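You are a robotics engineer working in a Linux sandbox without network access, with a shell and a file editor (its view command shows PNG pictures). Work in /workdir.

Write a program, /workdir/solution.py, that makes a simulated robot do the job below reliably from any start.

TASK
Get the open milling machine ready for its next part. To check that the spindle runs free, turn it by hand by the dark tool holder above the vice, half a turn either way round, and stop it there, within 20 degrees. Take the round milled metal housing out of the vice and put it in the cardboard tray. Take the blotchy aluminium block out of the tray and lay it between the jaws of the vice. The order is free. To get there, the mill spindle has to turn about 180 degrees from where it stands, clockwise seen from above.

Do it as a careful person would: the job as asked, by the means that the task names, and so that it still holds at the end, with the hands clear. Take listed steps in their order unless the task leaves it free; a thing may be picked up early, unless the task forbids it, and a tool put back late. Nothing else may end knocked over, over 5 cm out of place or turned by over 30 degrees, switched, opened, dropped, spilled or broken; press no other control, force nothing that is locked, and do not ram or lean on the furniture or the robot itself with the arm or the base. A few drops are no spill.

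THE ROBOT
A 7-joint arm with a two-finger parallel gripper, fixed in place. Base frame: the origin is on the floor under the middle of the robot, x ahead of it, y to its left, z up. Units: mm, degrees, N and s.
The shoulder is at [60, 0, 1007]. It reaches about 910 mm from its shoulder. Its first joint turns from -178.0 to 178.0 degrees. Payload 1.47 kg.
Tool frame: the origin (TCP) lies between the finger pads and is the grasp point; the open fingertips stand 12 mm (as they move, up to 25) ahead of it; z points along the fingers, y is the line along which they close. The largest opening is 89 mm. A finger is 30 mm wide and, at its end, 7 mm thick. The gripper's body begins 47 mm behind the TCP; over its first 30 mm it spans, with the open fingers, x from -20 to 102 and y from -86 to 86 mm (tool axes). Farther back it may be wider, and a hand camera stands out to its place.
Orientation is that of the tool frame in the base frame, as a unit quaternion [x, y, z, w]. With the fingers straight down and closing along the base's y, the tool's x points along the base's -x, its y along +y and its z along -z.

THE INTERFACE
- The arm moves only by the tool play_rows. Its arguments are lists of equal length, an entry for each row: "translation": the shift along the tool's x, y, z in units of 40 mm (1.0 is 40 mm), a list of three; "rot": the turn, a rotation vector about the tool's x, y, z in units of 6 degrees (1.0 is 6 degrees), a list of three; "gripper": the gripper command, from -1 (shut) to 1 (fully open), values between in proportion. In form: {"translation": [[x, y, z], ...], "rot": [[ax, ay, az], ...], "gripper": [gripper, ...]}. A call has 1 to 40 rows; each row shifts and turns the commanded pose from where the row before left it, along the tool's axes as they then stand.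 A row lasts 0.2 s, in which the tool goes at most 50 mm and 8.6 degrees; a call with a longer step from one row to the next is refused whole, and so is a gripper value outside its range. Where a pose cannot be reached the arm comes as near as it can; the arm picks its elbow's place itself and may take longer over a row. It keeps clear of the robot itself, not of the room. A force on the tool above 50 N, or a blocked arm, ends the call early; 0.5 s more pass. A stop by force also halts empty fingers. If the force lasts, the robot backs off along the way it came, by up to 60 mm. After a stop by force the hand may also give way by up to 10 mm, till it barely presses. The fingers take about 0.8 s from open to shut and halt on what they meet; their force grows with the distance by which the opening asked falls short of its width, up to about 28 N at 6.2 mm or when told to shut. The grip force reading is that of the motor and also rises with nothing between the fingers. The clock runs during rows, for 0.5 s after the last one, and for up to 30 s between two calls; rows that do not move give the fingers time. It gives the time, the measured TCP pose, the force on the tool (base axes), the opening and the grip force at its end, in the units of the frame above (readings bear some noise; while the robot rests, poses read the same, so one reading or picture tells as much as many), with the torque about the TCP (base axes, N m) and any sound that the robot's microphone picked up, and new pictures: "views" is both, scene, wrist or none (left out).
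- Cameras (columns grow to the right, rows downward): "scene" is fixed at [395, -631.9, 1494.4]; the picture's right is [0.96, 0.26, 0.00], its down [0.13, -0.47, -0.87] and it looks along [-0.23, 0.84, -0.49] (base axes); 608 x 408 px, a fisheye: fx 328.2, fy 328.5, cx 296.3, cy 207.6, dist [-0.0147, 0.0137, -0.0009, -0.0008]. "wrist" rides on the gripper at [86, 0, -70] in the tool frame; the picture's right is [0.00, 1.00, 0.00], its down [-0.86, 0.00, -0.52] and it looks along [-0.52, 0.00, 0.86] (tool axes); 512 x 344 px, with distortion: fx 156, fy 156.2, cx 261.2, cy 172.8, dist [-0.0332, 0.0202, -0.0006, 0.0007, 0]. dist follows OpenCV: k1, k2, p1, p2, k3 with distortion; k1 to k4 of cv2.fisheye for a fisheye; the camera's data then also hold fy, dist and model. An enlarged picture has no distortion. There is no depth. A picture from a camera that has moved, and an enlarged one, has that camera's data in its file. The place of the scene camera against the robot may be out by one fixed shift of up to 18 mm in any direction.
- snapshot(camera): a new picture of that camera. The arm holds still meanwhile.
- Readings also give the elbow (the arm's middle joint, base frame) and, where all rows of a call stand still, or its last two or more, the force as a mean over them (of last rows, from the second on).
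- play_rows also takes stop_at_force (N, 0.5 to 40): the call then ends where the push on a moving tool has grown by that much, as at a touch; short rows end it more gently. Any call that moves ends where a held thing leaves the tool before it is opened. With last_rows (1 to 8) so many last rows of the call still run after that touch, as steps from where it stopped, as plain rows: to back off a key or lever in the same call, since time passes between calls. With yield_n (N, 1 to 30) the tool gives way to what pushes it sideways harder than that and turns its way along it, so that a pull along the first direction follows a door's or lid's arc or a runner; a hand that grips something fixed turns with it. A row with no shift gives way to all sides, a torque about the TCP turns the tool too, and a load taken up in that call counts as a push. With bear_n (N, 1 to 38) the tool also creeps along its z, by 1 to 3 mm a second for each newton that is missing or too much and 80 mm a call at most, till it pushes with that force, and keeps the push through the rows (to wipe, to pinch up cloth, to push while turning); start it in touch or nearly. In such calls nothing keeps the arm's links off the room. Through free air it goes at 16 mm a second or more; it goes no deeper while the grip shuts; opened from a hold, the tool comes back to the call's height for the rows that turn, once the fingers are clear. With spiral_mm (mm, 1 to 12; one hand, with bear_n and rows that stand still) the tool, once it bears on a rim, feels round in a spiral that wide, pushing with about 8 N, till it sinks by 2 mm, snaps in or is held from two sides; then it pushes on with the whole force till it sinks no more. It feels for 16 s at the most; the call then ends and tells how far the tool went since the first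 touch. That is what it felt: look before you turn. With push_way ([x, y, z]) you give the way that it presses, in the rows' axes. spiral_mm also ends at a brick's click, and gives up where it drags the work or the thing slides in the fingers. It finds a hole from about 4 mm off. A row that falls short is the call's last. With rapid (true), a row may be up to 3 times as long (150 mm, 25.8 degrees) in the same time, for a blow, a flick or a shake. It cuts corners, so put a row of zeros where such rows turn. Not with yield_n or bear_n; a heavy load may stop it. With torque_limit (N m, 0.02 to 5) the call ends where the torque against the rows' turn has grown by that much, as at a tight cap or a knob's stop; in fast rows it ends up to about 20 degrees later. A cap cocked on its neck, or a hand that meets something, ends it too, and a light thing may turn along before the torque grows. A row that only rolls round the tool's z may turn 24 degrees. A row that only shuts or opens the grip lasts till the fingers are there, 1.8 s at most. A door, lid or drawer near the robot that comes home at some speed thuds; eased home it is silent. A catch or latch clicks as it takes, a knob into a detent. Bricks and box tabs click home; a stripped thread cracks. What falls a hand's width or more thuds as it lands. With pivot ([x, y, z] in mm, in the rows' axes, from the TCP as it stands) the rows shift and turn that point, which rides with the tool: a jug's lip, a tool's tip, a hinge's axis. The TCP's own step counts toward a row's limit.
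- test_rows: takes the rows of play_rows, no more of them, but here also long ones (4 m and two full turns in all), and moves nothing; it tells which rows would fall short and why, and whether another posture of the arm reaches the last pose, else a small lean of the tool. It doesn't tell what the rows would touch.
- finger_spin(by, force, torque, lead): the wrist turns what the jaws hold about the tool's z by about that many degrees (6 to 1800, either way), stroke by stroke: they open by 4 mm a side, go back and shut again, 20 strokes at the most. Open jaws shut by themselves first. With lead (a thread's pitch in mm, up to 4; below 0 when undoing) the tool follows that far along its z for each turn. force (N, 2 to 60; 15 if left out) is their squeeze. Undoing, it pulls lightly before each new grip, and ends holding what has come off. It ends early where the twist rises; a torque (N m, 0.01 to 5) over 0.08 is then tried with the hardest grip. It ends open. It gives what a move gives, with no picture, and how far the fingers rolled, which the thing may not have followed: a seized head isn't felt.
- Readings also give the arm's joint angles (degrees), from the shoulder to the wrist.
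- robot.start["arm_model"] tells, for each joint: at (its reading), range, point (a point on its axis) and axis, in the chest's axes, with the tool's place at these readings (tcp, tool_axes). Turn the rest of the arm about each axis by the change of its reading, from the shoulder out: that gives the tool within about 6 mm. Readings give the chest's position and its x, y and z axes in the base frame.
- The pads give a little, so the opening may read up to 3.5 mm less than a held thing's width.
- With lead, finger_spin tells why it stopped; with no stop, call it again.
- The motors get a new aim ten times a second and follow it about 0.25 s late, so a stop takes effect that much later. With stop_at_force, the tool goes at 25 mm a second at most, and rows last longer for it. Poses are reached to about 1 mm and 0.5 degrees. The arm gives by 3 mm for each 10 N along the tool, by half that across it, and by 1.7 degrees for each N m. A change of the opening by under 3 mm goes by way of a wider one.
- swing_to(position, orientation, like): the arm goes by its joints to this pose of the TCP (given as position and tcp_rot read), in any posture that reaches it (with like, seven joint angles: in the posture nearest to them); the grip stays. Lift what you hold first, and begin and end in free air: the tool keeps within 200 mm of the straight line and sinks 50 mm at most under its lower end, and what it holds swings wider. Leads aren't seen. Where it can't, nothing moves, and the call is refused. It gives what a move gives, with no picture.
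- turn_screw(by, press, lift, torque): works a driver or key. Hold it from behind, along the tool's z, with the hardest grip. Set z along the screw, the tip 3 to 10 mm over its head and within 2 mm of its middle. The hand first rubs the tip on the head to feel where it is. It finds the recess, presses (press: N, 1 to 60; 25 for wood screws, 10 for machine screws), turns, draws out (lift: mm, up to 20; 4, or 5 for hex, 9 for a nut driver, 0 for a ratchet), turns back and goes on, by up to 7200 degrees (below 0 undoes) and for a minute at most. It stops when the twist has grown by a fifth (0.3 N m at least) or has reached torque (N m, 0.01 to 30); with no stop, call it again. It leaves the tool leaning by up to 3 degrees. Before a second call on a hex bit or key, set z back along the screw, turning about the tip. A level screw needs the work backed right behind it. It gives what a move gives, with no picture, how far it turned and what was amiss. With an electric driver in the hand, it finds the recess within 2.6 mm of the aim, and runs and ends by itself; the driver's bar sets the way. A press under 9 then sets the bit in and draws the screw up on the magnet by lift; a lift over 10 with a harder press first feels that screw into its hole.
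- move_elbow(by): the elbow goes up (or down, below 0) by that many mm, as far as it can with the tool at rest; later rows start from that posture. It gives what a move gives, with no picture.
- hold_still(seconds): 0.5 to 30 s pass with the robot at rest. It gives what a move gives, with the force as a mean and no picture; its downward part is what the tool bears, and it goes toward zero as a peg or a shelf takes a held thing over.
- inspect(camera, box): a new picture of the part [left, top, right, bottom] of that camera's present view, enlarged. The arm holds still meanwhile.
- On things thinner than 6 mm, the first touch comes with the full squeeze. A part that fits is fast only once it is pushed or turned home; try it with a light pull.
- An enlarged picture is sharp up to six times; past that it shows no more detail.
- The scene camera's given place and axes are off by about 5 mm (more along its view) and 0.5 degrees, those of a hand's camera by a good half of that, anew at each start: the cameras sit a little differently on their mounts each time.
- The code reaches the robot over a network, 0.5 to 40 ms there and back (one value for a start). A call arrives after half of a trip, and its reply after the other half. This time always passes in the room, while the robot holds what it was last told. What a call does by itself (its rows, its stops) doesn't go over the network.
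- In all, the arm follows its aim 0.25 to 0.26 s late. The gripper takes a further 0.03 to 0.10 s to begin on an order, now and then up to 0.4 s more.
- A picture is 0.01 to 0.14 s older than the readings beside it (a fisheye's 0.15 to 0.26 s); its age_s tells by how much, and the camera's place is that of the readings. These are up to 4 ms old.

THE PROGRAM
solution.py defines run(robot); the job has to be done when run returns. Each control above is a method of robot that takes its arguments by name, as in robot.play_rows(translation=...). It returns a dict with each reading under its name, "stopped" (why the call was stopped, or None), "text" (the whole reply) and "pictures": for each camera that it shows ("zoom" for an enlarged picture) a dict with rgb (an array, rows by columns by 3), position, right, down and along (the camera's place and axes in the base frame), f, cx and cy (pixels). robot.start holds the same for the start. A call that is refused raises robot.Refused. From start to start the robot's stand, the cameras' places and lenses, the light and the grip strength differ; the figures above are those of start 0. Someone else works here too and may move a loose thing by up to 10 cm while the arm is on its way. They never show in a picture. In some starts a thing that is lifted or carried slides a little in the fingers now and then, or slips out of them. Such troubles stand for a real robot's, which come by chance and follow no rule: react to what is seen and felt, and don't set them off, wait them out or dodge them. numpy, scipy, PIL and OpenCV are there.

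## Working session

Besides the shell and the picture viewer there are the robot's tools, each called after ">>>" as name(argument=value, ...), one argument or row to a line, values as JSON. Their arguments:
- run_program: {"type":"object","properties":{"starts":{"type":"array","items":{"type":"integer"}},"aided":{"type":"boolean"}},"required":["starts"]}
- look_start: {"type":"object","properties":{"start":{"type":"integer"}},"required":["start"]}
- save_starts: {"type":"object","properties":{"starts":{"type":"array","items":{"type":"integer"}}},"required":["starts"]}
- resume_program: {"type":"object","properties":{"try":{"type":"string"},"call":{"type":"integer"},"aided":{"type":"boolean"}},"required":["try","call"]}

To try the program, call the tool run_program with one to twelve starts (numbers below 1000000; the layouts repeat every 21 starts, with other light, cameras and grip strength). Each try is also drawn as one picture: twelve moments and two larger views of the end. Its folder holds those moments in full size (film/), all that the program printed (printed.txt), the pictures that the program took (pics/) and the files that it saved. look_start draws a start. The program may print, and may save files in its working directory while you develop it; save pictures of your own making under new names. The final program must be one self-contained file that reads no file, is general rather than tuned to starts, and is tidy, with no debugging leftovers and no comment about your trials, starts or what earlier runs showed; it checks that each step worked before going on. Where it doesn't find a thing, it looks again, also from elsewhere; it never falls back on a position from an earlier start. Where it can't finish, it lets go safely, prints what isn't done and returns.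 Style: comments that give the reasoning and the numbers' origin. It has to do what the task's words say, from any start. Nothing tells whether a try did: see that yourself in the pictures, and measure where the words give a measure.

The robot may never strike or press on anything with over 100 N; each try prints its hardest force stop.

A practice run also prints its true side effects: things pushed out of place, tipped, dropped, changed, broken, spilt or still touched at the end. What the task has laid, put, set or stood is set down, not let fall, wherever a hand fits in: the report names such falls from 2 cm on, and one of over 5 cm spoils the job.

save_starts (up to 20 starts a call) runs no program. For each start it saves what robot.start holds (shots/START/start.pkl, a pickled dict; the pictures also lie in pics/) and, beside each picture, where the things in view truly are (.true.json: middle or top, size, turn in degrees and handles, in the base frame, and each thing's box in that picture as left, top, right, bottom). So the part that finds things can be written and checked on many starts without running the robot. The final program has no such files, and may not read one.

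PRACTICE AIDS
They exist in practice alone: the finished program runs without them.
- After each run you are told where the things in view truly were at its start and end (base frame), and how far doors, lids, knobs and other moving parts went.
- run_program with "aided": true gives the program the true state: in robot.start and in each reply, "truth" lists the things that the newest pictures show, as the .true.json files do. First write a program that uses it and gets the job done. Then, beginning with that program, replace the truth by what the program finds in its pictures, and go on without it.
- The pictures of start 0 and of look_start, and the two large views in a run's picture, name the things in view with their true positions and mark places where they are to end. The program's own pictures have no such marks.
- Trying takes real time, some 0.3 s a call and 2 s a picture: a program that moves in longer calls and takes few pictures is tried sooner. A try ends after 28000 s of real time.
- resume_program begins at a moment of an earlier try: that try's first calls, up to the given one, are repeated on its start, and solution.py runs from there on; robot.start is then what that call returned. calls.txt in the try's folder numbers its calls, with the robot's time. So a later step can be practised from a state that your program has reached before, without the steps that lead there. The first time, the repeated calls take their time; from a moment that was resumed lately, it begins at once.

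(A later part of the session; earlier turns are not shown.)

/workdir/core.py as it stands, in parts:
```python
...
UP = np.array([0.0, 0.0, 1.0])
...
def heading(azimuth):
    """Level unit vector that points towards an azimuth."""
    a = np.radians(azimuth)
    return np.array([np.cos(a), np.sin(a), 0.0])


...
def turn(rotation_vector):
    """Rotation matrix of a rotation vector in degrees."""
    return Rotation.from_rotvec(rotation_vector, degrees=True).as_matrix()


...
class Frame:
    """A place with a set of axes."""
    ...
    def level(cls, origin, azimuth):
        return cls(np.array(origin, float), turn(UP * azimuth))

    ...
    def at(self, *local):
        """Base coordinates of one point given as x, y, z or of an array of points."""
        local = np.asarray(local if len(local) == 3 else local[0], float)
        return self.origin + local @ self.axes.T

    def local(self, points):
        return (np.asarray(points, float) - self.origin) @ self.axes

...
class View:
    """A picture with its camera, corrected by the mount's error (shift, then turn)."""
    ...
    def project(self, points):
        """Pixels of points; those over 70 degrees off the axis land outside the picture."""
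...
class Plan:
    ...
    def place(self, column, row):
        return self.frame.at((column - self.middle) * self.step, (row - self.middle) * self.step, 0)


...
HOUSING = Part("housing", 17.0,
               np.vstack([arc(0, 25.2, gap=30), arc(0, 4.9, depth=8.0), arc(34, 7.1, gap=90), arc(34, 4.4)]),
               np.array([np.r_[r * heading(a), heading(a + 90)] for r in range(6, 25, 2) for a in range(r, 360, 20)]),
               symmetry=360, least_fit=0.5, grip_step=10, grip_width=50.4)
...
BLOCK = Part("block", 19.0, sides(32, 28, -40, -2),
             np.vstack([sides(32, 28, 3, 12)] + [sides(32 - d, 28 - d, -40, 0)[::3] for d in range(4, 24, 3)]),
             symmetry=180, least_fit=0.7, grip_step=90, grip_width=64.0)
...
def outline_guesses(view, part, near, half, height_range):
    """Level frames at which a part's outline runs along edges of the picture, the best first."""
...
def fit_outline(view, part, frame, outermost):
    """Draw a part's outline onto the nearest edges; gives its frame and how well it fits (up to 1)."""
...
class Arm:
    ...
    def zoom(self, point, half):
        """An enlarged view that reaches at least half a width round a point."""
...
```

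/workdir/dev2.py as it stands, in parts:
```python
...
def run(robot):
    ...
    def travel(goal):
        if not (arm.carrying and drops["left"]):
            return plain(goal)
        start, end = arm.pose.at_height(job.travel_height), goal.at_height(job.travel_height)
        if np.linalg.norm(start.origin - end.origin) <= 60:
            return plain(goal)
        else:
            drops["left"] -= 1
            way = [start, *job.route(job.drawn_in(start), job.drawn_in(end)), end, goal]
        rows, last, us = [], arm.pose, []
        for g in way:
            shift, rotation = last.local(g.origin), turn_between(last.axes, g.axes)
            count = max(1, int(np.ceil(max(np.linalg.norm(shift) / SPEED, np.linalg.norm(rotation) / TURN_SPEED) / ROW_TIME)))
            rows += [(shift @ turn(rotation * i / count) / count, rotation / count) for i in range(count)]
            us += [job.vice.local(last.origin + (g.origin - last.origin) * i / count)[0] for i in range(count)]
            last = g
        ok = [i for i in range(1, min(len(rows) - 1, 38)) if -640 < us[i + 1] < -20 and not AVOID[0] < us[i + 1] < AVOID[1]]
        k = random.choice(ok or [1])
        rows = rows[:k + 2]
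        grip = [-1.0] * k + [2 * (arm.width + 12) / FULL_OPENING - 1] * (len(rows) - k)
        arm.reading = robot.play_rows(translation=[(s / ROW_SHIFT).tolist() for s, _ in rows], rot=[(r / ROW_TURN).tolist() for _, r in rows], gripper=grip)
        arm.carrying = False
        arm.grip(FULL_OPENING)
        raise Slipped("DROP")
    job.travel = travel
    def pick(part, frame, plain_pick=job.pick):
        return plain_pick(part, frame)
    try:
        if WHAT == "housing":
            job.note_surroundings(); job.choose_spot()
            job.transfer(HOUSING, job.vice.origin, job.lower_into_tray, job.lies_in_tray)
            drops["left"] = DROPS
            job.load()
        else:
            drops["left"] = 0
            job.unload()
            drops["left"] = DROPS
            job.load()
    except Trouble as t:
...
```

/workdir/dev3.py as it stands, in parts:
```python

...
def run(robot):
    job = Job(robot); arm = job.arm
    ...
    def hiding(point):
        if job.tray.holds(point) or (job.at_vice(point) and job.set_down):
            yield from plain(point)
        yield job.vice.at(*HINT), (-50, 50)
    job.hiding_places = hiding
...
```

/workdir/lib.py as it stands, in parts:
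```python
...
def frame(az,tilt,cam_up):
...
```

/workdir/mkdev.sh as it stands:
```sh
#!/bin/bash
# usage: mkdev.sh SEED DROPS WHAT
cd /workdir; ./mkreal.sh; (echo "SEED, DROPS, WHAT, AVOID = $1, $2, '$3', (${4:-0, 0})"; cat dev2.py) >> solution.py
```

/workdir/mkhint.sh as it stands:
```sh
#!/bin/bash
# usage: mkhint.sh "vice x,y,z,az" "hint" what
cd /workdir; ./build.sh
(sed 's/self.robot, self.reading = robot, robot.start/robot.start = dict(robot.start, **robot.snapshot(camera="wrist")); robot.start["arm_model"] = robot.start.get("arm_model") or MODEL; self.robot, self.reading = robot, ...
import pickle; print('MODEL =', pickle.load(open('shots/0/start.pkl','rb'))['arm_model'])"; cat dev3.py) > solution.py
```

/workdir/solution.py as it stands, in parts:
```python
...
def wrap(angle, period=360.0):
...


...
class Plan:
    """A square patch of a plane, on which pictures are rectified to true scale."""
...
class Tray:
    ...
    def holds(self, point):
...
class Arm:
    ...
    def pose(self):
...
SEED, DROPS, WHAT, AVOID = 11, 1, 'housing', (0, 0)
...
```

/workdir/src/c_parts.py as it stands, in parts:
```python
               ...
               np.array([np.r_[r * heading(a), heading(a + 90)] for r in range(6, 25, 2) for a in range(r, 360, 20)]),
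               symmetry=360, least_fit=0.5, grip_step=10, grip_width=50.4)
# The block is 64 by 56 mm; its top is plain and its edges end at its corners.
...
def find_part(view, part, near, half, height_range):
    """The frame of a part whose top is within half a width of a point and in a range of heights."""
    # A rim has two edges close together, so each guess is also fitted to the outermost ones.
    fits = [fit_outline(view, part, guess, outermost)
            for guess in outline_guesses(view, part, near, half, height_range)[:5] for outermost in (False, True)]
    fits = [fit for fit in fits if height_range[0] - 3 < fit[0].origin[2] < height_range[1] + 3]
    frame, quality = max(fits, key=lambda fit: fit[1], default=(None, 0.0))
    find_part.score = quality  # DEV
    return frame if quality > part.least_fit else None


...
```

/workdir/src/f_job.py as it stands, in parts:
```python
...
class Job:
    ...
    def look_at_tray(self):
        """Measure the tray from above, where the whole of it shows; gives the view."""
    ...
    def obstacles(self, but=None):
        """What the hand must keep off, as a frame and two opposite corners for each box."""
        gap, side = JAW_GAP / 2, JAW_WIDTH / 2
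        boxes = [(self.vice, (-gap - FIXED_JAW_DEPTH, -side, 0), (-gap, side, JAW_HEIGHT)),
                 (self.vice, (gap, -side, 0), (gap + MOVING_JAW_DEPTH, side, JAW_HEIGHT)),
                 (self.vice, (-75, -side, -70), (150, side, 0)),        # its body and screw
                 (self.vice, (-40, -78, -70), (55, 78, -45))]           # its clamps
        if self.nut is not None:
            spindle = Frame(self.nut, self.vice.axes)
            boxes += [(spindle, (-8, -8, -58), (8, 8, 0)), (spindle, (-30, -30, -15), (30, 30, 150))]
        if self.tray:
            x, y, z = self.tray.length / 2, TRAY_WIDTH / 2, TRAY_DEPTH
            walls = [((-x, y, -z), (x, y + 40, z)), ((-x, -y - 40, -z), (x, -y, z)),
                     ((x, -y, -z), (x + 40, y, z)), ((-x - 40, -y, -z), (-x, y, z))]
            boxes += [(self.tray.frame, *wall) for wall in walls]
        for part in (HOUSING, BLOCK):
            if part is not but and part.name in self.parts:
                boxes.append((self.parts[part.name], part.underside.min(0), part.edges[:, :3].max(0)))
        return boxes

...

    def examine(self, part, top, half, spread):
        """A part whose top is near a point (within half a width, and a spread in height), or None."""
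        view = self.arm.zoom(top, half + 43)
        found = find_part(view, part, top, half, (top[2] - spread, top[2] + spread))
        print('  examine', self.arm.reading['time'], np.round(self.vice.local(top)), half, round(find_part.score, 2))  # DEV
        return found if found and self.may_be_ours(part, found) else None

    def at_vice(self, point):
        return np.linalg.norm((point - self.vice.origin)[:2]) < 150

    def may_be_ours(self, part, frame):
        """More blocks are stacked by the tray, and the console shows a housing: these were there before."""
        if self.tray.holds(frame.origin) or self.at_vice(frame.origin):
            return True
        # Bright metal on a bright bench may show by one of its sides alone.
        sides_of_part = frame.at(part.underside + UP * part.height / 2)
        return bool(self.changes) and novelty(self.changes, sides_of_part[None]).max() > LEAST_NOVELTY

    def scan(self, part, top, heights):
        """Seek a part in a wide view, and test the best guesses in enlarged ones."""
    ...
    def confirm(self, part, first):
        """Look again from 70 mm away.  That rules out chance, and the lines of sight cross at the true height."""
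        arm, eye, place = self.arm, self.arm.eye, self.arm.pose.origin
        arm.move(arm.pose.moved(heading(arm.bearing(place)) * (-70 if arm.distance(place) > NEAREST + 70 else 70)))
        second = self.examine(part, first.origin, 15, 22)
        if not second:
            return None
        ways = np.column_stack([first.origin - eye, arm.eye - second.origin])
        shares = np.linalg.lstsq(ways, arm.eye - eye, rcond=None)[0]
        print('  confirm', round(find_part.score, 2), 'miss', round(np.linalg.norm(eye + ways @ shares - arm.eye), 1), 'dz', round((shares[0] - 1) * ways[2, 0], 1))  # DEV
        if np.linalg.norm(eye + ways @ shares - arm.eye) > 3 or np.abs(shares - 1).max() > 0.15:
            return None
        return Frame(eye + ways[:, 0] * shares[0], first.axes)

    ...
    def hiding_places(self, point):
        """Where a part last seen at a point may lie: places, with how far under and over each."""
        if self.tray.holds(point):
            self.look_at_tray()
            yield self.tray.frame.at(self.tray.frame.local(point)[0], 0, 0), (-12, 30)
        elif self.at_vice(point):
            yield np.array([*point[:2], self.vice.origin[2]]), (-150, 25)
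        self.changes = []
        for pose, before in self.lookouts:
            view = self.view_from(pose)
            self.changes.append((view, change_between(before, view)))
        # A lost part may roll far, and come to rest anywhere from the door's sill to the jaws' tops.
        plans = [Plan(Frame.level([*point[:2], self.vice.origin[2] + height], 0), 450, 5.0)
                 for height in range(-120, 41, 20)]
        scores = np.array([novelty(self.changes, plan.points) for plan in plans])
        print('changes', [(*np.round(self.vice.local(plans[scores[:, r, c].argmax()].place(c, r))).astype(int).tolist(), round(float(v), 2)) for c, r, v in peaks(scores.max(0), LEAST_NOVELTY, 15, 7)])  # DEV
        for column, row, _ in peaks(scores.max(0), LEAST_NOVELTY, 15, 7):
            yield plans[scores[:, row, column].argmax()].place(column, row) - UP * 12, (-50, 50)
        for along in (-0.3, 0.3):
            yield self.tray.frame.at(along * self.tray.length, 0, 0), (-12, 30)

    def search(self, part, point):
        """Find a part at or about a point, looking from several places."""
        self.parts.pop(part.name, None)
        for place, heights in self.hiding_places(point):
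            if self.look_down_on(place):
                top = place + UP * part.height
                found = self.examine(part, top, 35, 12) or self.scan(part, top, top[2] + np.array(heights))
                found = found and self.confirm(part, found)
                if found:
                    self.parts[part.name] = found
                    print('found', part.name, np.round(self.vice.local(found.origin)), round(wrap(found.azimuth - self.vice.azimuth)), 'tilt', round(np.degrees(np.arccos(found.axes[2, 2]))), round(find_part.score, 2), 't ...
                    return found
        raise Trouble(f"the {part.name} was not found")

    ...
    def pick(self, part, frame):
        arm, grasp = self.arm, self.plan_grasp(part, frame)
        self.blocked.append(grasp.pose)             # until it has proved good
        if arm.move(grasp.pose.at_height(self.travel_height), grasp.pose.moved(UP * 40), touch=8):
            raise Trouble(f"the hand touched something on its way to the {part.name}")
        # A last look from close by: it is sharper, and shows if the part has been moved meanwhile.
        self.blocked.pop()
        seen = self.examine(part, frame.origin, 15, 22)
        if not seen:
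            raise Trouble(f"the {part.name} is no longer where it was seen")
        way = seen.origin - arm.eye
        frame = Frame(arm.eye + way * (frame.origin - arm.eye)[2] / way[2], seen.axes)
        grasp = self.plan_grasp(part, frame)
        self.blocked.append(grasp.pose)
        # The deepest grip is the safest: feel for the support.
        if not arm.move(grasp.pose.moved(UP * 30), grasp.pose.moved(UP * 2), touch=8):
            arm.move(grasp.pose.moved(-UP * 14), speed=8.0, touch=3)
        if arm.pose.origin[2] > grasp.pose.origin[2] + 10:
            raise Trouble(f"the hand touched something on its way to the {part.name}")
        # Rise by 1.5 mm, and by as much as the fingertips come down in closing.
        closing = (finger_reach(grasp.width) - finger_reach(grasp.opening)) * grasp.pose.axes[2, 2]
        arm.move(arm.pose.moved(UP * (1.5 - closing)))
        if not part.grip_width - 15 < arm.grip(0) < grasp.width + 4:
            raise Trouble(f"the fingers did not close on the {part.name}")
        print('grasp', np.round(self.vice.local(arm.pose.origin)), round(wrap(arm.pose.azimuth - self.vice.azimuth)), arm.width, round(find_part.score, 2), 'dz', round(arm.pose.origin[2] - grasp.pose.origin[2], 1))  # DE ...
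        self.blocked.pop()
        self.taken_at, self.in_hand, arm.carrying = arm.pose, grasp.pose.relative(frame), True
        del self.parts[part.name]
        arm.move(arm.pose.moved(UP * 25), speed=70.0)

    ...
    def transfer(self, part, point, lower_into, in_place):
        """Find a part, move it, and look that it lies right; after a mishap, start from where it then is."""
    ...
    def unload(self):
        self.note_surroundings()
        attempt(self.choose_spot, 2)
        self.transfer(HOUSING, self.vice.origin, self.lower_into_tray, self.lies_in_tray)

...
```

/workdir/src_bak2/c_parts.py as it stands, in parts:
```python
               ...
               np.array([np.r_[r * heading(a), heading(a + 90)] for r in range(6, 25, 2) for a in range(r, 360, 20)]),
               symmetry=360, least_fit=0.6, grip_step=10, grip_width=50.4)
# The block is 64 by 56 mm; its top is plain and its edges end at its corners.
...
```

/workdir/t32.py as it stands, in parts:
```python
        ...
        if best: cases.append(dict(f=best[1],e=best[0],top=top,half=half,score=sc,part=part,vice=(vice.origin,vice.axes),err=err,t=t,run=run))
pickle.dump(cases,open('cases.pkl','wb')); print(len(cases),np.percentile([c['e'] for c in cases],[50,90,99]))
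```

```bash
cd /workdir; cat > t33.py <<'EOF'
from core import *
import json,pickle,sys,time
from PIL import Image
from multiprocessing import Pool
def load(p):
    d=json.load(open(p[:-4]+'.json')); d['rgb']=np.array(Image.open(p).convert('RGB')); return d
cases=[c for c in pickle.load(open('cases.pkl','rb')) if c['e']<45]
def go(c):
    view=View(load(c['f']),c['err']); part=HOUSING if c['part']=='housing' else BLOCK; top=c['top']; vice=Frame(*c['vice'])
    rng=(top[2]-25,top[2]+25); t0=time.time()
    gs=outline_guesses(view,part,top,c['half'],rng)
    def best(seeds):
        fits=[fit_outline(view,part,g,o) for g in seeds for o in (False,True)]
        fits=[f for f in fits if rng[0]-3<f[0].origin[2]<rng[1]+3]
        return max(fits,key=lambda f:f[1],default=(Frame.level(top,0),0))
    a=best(gs[:5]); t1=time.time()
    b=best([Frame(g.origin,turn(heading(az)*25)@g.axes) for g in gs[:3] for az in range(0,360,45)])
    d=lambda f:f"{f[1]:.2f} {np.round(vice.local(f[0].origin)).astype(int)} n{np.round(vice.axes.T@f[0].axes[:,2],2)[:2]}"
    return c['f'][5:].replace('/pics','')[:-9],c['part'],a[1],b[1],d(a),d(b),round(t1-t0,1),round(time.time()-t1,1)
if __name__=='__main__':
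    sel=[c for c in cases if any(c['run'].endswith(r) for r in sys.argv[1:])]
    print(len(sel))
    with Pool(2) as p: R=p.map(go,sel)
    pickle.dump(R,open('R.pkl','wb'))
    for r in R:
        if max(r[2],r[3])>0.58: print(r[0],r[1][0],r[4],'|',r[5])
    print(R[0][6:])
EOF
export OMP_NUM_THREADS=1; time python t33.py 034_start1 034_start2 034_start6 034_start19 | cut -c1-130 | awk 'NR<60'
```

```text
112
034_start1/041 h 0.95 [ 1  0 22] n[0.02 0.  ] | 0.92 [ 0  0 16] n[0.02 0.02]
034_start1/043 h 0.87 [ 3  0 14] n[0.11 0.01] | 0.73 [ 6 -2  7] n[0.02 0.04]
034_start1/046 h 0.93 [ 2  0 24] n[ 0.09 -0.  ] | 0.93 [ 2  0 24] n[ 0.09 -0.  ]
034_start1/089 h 0.63 [ 47  69 -80] n[-0.02 -0.03] | 0.64 [ 50  69 -84] n[-0.02 -0.01]
034_start1/183 h 0.60 [  58 -447  -31] n[-0.04 -0.07] | 0.61 [  53 -444  -17] n[-0.02  0.  ]
034_start19/054 h 0.91 [ 1  0 22] n[0.02 0.01] | 0.93 [ 1  0 22] n[0.03 0.01]
034_start19/056 h 0.87 [ 3 -1 16] n[0.12 0.  ] | 0.75 [ 4 -1 15] n[0.04 0.01]
034_start19/059 h 0.93 [ 2 -1 24] n[ 0.09 -0.01] | 0.94 [ 2 -1 24] n[0.09 0.  ]
034_start19/078 h 0.88 [ 0  0 22] n[ 0.03 -0.  ] | 0.89 [ 0  0 22] n[ 0.03 -0.  ]
034_start19/081 h 0.81 [ 1  0 21] n[0.11 0.01] | 0.78 [ 5 -3  5] n[-0.03 -0.  ]
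034_start19/084 h 0.89 [ 1  0 25] n[ 0.09 -0.01] | 0.92 [ 1 -1 24] n[0.11 0.01]
034_start19/119 h 0.94 [  31 -110  -49] n[-0.04 -0.23] | 0.94 [  30 -110  -49] n[-0.04 -0.23]
034_start19/132 h 0.96 [  31 -110  -49] n[-0.05 -0.22] | 0.96 [  31 -110  -49] n[-0.05 -0.23]
034_start19/164 h 0.91 [  31 -110  -48] n[-0.06 -0.25] | 0.91 [  31 -110  -48] n[-0.06 -0.25]
034_start19/193 h 0.78 [  29 -110  -44] n[ 0.03 -0.02] | 0.93 [  30 -110  -48] n[-0.04 -0.18]
034_start19/195 h 0.95 [  30 -111  -49] n[-0.05 -0.2 ] | 0.95 [  30 -111  -49] n[-0.05 -0.21]
034_start19/223 h 0.93 [  30 -109  -48] n[0.03 0.07] | 0.94 [  30 -109  -48] n[-0.02 -0.1 ]
034_start19/225 h 0.95 [  30 -110  -49] n[-0.05 -0.21] | 0.95 [  30 -110  -49] n[-0.05 -0.22]
034_start19/257 h 0.93 [  30 -110  -50] n[-0.05 -0.22] | 0.93 [  30 -110  -50] n[-0.04 -0.22]
034_start19/283 h 0.84 [  29 -110  -47] n[0.04 0.01] | 0.90 [  30 -110  -48] n[-0.03 -0.16]
034_start19/285 h 0.96 [  30 -110  -50] n[-0.05 -0.21] | 0.96 [  30 -110  -49] n[-0.05 -0.21]
034_start19/312 h 0.81 [  29 -109  -49] n[0.06 0.01] | 0.93 [  29 -110  -48] n[-0.03 -0.17]
034_start19/314 h 0.93 [  31 -110  -49] n[-0.05 -0.2 ] | 0.93 [  31 -110  -49] n[-0.05 -0.2 ]
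034_start19/345 h 0.95 [  31 -110  -50] n[-0.05 -0.21] | 0.94 [  31 -110  -50] n[-0.05 -0.21]
034_start19/356 h 0.96 [  30 -110  -49] n[-0.05 -0.22] | 0.96 [  30 -110  -49] n[-0.05 -0.22]
034_start2/040 h 0.95 [ 1  0 22] n[0.02 0.  ] | 0.93 [ 1  0 23] n[ 0.02 -0.  ]
034_start2/042 h 0.86 [ 4  0 14] n[0.11 0.03] | 0.74 [ 9  0 -1] n[-0.03 -0.16]
034_start2/045 h 0.91 [ 2  0 24] n[0.09 0.01] | 0.91 [ 2  0 24] n[0.1 0. ]
034_start2/077 h 0.73 [-101 -196 -104] n[0.01 0.  ] | 0.69 [-102 -195 -118] n[0.02 0.02]
034_start2/079 h 0.58 [ -98 -199 -130] n[ 0.05 -0.01] | 0.60 [ -99 -197 -121] n[ 0.07 -0.03]
034_start2/104 h 0.68 [-101 -195 -104] n[0. 0.] | 0.67 [-101 -195 -107] n[-0.03 -0.01]
034_start2/107 h 0.57 [-100 -196 -117] n[ 0.11 -0.02] | 0.65 [-101 -197 -119] n[ 0.21 -0.02]
034_start2/132 h 0.66 [-101 -196 -122] n[ 0.04 -0.01] | 0.70 [-101 -196 -123] n[-0.02 -0.02]
034_start2/134 h 0.56 [ -99 -197 -125] n[ 0.05 -0.  ] | 0.59 [ -99 -198 -123] n[ 0.06 -0.01]
034_start2/158 h 0.66 [-102 -194 -117] n[0.02 0.01] | 0.70 [-100 -194 -113] n[-0.03  0.02]
034_start2/160 h 0.61 [-100 -197 -120] n[ 0.08 -0.02] | 0.61 [ -97 -197 -132] n[ 0.05 -0.06]
034_start2/163 h 0.73 [-102 -195 -110] n[-0.01  0.07] | 0.70 [-106 -199 -133] n[-0.19 -0.01]
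034_start2/186 h 0.65 [-101 -195 -106] n[ 0.   -0.01] | 0.69 [-102 -194 -117] n[0.02 0.  ]
034_start2/188 h 0.55 [ -96 -200 -134] n[ 0.04 -0.03] | 0.60 [-101 -195 -118] n[ 0.23 -0.1 ]
034_start2/212 h 0.66 [-101 -197 -122] n[ 0.01 -0.03] | 0.64 [-102 -194 -123] n[0.01 0.01]
034_start2/214 h 0.60 [ -99 -197 -122] n[ 0.06 -0.02] | 0.61 [ -98 -198 -125] n[ 0.05 -0.03]
034_start2/237 h 0.68 [-102 -196 -106] n[ 0.01 -0.01] | 0.64 [-101 -194 -114] n[-0.03  0.03]
034_start2/239 h 0.59 [ -98 -198 -128] n[ 0.07 -0.01] | 0.61 [-100 -197 -120] n[ 0.2  -0.03]
034_start2/262 h 0.67 [-102 -194 -117] n[0.01 0.01] | 0.66 [-102 -194 -118] n[ 0.02 -0.  ]
034_start2/264 h 0.57 [-100 -197 -119] n[ 0.09 -0.01] | 0.61 [ -99 -198 -124] n[ 0.06 -0.01]
034_start2/287 h 0.63 [-101 -196 -106] n[-0. -0.] | 0.65 [-102 -194 -119] n[0.01 0.01]
034_start2/289 h 0.59 [ -98 -199 -130] n[ 0.05 -0.02] | 0.61 [-100 -198 -126] n[0.14 0.  ]
034_start2/312 h 0.72 [-101 -195 -104] n[ 0.01 -0.  ] | 0.66 [-102 -194 -121] n[0.01 0.01]
034_start2/314 h 0.61 [-100 -197 -121] n[ 0.08 -0.02] | 0.59 [ -98 -199 -130] n[ 0.04 -0.01]
034_start2/336 h 0.69 [-102 -196 -107] n[0.01 0.  ] | 0.66 [-102 -194 -119] n[0.02 0.01]
034_start2/338 h 0.57 [-100 -197 -119] n[ 0.08 -0.01] | 0.62 [-103 -195 -110] n[ 0.25 -0.11]
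034_start6/041 h 0.95 [ 1  0 22] n[ 0.01 -0.  ] | 0.91 [ 1  0 22] n[0.02 0.  ]
034_start6/043 h 0.84 [ 3 -1 14] n[0.1 0. ] | 0.69 [ 6 -1  7] n[0.11 0.15]
034_start6/046 h 0.93 [ 2  0 24] n[ 0.09 -0.02] | 0.93 [ 2  0 24] n[ 0.09 -0.01]
034_start6/133 h 0.61 [  15 -451  -72] n[-0.04 -0.06] | 0.63 [  16 -451  -73] n[ 0.01 -0.31]
(0.6, 0.4)
real	0m43.154s
user	1m22.113s
sys	0m2.101s
```

```bash
cd /workdir; cat > t34.py <<'EOF'
from t33 import *
ims=[]
for name in ('034_start2/pics/077','034_start2/pics/079','034_start2/pics/163'):
    c=[c for c in cases if name in c['f']][0]; view=View(load(c['f']),c['err']); vice=Frame(*c['vice']); part=HOUSING
    print('eye',np.round(vice.local(view.position)))
    best=None
    for tilt in (0,15,25,35,45):
      res=[]
      for az in (range(0,360,30) if tilt else [0]):
        for dz in (-8,0,8):
            ax=vice.axes@turn(heading(az)*tilt)@turn(UP*160)
            p=vice.at(-101,-195,-104); p=p+(p-view.position)*dz/350
            for o in (0,1): res.append(fit_outline(view,part,Frame(p,ax),o))
      f=max(res,key=lambda f:f[1]); print(tilt,round(f[1],2),np.round(vice.local(f[0].origin)),np.round(vice.axes.T@f[0].axes[:,2],2))
      if best is None or f[1]>best[1]: best=f
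    im=np.uint8(255*(view.rgb/255.)**0.7).copy(); px=view.project(best[0].at(part.edges[:,:3])); m=px.mean(0).astype(int)
    im=cv2.resize(im,None,fx=2,fy=2,interpolation=cv2.INTER_CUBIC)
    for p in px: cv2.circle(im,tuple(int(a) for a in p*2+0.5),1,(255,0,0),-1)
    ims.append(im[m[1]*2-200:m[1]*2+200,m[0]*2-200:m[0]*2+200])
Image.fromarray(np.hstack(ims)).save('m.png')
EOF
python t34.py
```

```text
eye [-117. -206.  184.]
0 0.73 [-101. -196. -106.] [ 0.01 -0.    1.  ]
15 0.72 [-101. -196. -105.] [-0.   -0.01  1.  ]
25 0.71 [-101. -196. -125.] [-0.02 -0.02  1.  ]
35 0.7 [-101. -196. -126.] [-0.03 -0.01  1.  ]
45 0.64 [-101. -196. -133.] [-0.03  0.27  0.96]
eye [-175. -169.  182.]
0 0.51 [-102. -195. -103.] [0.04 0.   1.  ]
15 0.6 [-103. -195. -103.] [ 0.11 -0.04  0.99]
25 0.61 [-100. -196. -114.] [ 0.26 -0.01  0.97]
35 0.57 [-101. -196. -110.] [ 0.25 -0.27  0.93]
45 0.68 [ -96. -196. -117.] [ 0.63 -0.    0.77]
eye [ -60. -190.   44.]
0 0.71 [-102. -195. -110.] [-0.03  0.05  1.  ]
15 0.75 [-102. -195. -109.] [-0.01  0.06  1.  ]
25 0.68 [-104. -195. -114.] [-0.33  0.07  0.94]
35 0.69 [-105. -196. -120.] [-0.35  0.17  0.92]
45 0.73 [-103. -195. -113.] [-0.58  0.05  0.81]
```

View /workdir/m.png

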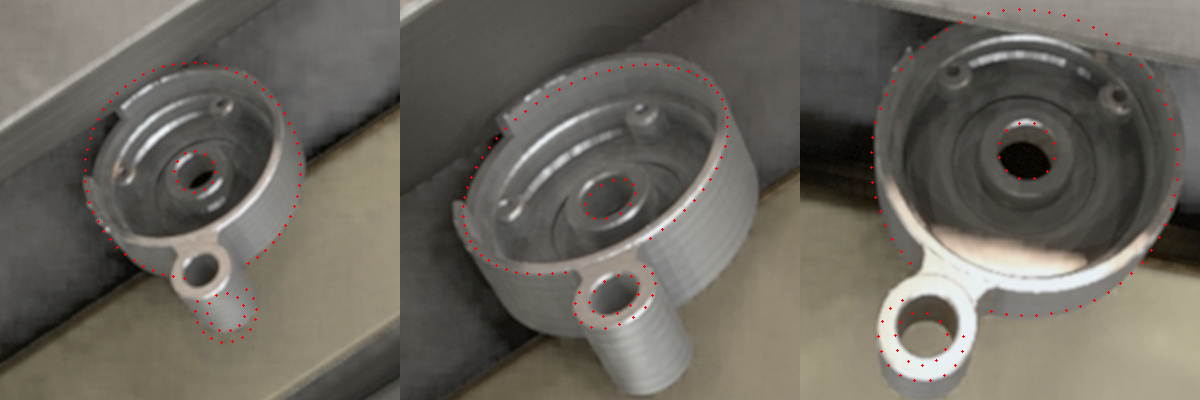

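```bash
cd /workdir; python - <<'EOF'
p='src/f_job.py'; s=open(p).read()
def rep(a,b):
    global s
    assert s.count(a)==1,(a,s.count(a)); s=s.replace(a,b)
rep('''                 (self.vice, (-40, -78, -70), (55, 78, -45))]           # its clamps
''','''                 (self.vice, (-40, -78, -70), (55, 78, -45)),           # its clamps
                 (self.vice, (-75, -600, -130), (150, 300, -80))]       # the table, less 15 mm left to the touch
''')
rep('''    def at_vice(self, point):
        return np.linalg.norm((point - self.vice.origin)[:2]) < 150
''','''    def over_vice(self, point):
        return np.linalg.norm((point - self.vice.origin)[:2]) < 150 and point[2] > self.vice.origin[2]
''')
s=s.replace('self.at_vice(','self.over_vice(')
rep('''        """Where a part last seen at a point may lie: places, with how far under and over each."""
        if self.tray.holds(point):
            self.look_at_tray()
            yield self.tray.frame.at(self.tray.frame.local(point)[0], 0, 0), (-12, 30)
        elif self.over_vice(point):
            yield np.array([*point[:2], self.vice.origin[2]]), (-150, 25)
''','''        """Where a part last seen at a point may lie: places, each with a range of heights for its support."""
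        bed, floor = self.vice.origin[2], self.tray.frame.origin[2]
        if self.tray.holds(point):
            self.look_at_tray()
            yield self.tray.frame.at(self.tray.frame.local(point)[0], 0, 0), (floor - 12, floor + 30)
        elif self.over_vice(point):
            yield np.array([*point[:2], bed]), (bed - 12, bed + 30)
''')
rep('''        plans = [Plan(Frame.level([*point[:2], self.vice.origin[2] + height], 0), 450, 5.0)
                 for height in range(-120, 41, 20)]
''','''        plans = [Plan(Frame.level([*point[:2], bed + height], 0), 450, 5.0) for height in range(-120, 41, 20)]
''')
rep("- UP * 12, (-50, 50)","- UP * 12, (bed - 145, bed + 25)")
rep("yield self.tray.frame.at(along * self.tray.length, 0, 0), (-12, 30)","yield self.tray.frame.at(along * self.tray.length, 0, 0), (floor - 12, floor + 30)")
rep("self.scan(part, top, top[2] + np.array(heights))","self.scan(part, top, np.add(heights, part.height))")
rep('''        if arm.pose.origin[2] > grasp.pose.origin[2] + 10:
''','''        print('  stop', np.round(self.vice.local(arm.pose.origin)), round(wrap(arm.pose.azimuth - self.vice.azimuth)), round(np.degrees(np.arccos(-arm.pose.axes[2, 2]))), 'dz', round(arm.pose.origin[2] - grasp.pose.origin[2], 1))  # DEV
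        if arm.pose.origin[2] > grasp.pose.origin[2] + 10:
''')
rep("self.transfer(HOUSING, self.vice.origin,","self.transfer(HOUSING, self.vice.at(0, 0, HOUSING.height),")
open(p,'w').write(s)
p='src/c_parts.py'; s=open(p).read()
rep("least_fit=0.5,","least_fit=0.55,")
open(p,'w').write(s)
p='dev2.py'; s=open(p).read()
rep("job.transfer(HOUSING, job.vice.origin,","job.transfer(HOUSING, job.vice.at(0, 0, 17),")
open(p,'w').write(s)
p='dev3.py'; s=open(p).read()
rep("job.at_vice(","job.over_vice(")
rep("yield job.vice.at(*HINT), (-50, 50)","yield job.vice.at(*HINT), (785, 955)")
open(p,'w').write(s)
EOF
grep -n "swing_to" runs/034_start2/calls.txt | head -8 | tr '\n' ';'; sed -i 's/| grep -v "print(.tray.";/| grep -v "print(.tray.\\|examine.,\\|confirm.,";/' mkhint.sh; ./mkhint.sh 467,325,930,45 -110,-200,-115 housing; grep -c "examine'," solution.py
```

```text
3:3 2.5 s swing_to;4:4 6.2 s swing_to;8:8 10.4 s swing_to;15:15 18.3 s swing_to;49:49 67.4 s swing_to;72:72 108.2 s swing_to;95:95 149.1 s swing_to;118:118 190.0 s swing_to;0
```

>>> resume_program(
  try="034_start2",
  call=49,
)

```text
start 2: the program ran to its end; ended at 150 s after 49 calls; force stops 0; side effects: none; picture: runs/035_start2/film.png
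truly, at the start (base frame, mm): mill spindle middle [467.0, 325.0, 1273.0], turned to 0.0 degrees (shut 0.0, open 360.0); milled metal housing middle [462.0, 320.0, 944.0], turned -135.0 degrees; cardboard tray middle [253.0, -526.0, 886.0], turned -136.0 degrees; tarnished aluminium block middle [233.0, -505.0, 873.0], turned -135.0 degrees; machine vice top [467.0, 325.0, 930.0], turned -135.0 degrees; screen console middle [327.0, -201.0, 902.0], turned -135.0 degrees; console run button middle [311.0, -325.0, 940.0], slid to -0.0 (shut 0.0, open 2.0); braided console lead middle [178.0, -187.0, 845.0]
truly, at the end (base frame, mm): mill spindle middle [467.0, 325.0, 1273.0], turned to 0.0 degrees (shut 0.0, open 360.0); milled metal housing middle [311.0, -576.0, 871.0], turned 114.0 degrees; cardboard tray middle [254.0, -526.0, 886.0], turned -136.0 degrees; tarnished aluminium block middle [233.0, -505.0, 873.0], turned -135.0 degrees; machine vice top [467.0, 325.0, 930.0], turned -135.0 degrees; console run button middle [311.0, -325.0, 940.0], slid to -0.0 (shut 0.0, open 2.0); aluminium block middle [111.0, -620.0, 908.0], turned -135.0 degrees; aluminium block middle [152.0, -660.0, 908.0], turned -135.0 degrees; aluminium block middle [112.0, -620.0, 889.0], turned -135.0 degrees; aluminium block middle [152.0, -660.0, 889.0], turned -135.0 degrees; aluminium block middle [71.0, -580.0, 908.0], turned -135.0 degrees; aluminium block middle [192.0, -700.0, 908.0], turned -135.0 degrees; aluminium block middle [112.0, -620.0, 870.0], turned -135.0 degrees; aluminium block middle [152.0, -660.0, 870.0], turned -135.0 degrees; aluminium block middle [71.0, -580.0, 889.0], turned -135.0 degrees; aluminium block middle [192.0, -700.0, 889.0], turned -135.0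 degrees
truly, parts that move: mill spindle turns from 0 (shut) to 360 (open) degrees: 0 at the start, 0 to 0 on the way, 0 at the end; console run button slides from 0 (shut) to 2 (open) mm: -0 at the start, -0 to -0 on the way, -0 at the end; vice jaw slides from 0 (shut) to 19 (open) mm: 0 at the start, 0 to 0 on the way, 0 at the end; vice valve turns from 0 (shut) to 90 (open) degrees: 0 at the start, 0 to 0 on the way, 0 at the end; cycle start button slides from 0 (shut) to 4 (open) mm: -0 at the start, -0 to -0 on the way, -0 at the end
vice [467.1 326.  929.7] 45.7 5 0.21
found housing [-105. -195. -114.] 161 tilt 1 0.56 t 102.3
  stop [-103. -195. -114.] -1 30 dz -11.3
grasp [-104. -195. -109.] -1 50.2 0.73 dz -6.9
touch -1.6
found housing [-758. -526.  -49.] 69 tilt 1 0.97 t 149.8
```

```bash
cd /workdir; python - <<'EOF'
p='src/f_job.py'; s=open(p).read()
def rep(a,b):
    global s
    assert s.count(a)==1,(a,s.count(a)); s=s.replace(a,b)
rep('''    def examine(self, part, top, half, spread):
        """A part whose top is near a point (within half a width, and a spread in height), or None."""
        view = self.arm.zoom(top, half + 43)
        found = find_part(view, part, top, half, (top[2] - spread, top[2] + spread))
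        print('  examine', self.arm.reading['time'], np.round(self.vice.local(top)), half, round(find_part.score, 2))  # DEV
        return found if found and self.may_be_ours(part, found) else None
''','''    def examine(self, part, top, half, spread, lenience=0.0):
        """A part whose top is near a point (within half a width, and a spread in height), or None."""
        view = self.arm.zoom(top, half + 43)
        found, fit = find_part(view, part, top, half, (top[2] - spread, top[2] + spread))
        print('  examine', self.arm.reading['time'], np.round(self.vice.local(top)), half, round(fit, 2))  # DEV
        return found if fit > part.least_fit - lenience and self.may_be_ours(part, found) else None

    def look_again(self, part, frame):
        """A part that has just been seen may fit less well, since chance seldom strikes twice in one place."""
        return self.examine(part, frame.origin, 15, 22, lenience=0.1)
''')
rep("second = self.examine(part, first.origin, 15, 22)","second = self.look_again(part, first)")
rep("seen = self.examine(part, frame.origin, 15, 22)","seen = self.look_again(part, frame)")
open(p,'w').write(s)
p='src/c_parts.py'; s=open(p).read()
rep("least_fit=0.55,","least_fit=0.6,")
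rep('''    """The frame of a part whose top is within half a width of a point and in a range of heights."""''',
'''    """The best frame and its fit for a part with its top within half a width of a point and a range of heights."""''')
rep('''    frame, quality = max(fits, key=lambda fit: fit[1], default=(None, 0.0))
    find_part.score = quality  # DEV
    return frame if quality > part.least_fit else None
''','''    find_part.score = max([fit[1] for fit in fits], default=0)  # DEV
    return max(fits, key=lambda fit: fit[1], default=(None, 0.0))
''')
open(p,'w').write(s)
p='dev2.py'; s=open(p).read()
rep("if -640 < us[i + 1] < -20 and not AVOID[0] < us[i + 1] < AVOID[1]]","if not AVOID[0] < us[i + 1] < AVOID[1]]")
open(p,'w').write(s)
EOF
./mkdev.sh 12 2 housing "-630, -30"; python -c "import solution"
```

```text
(no output)
```

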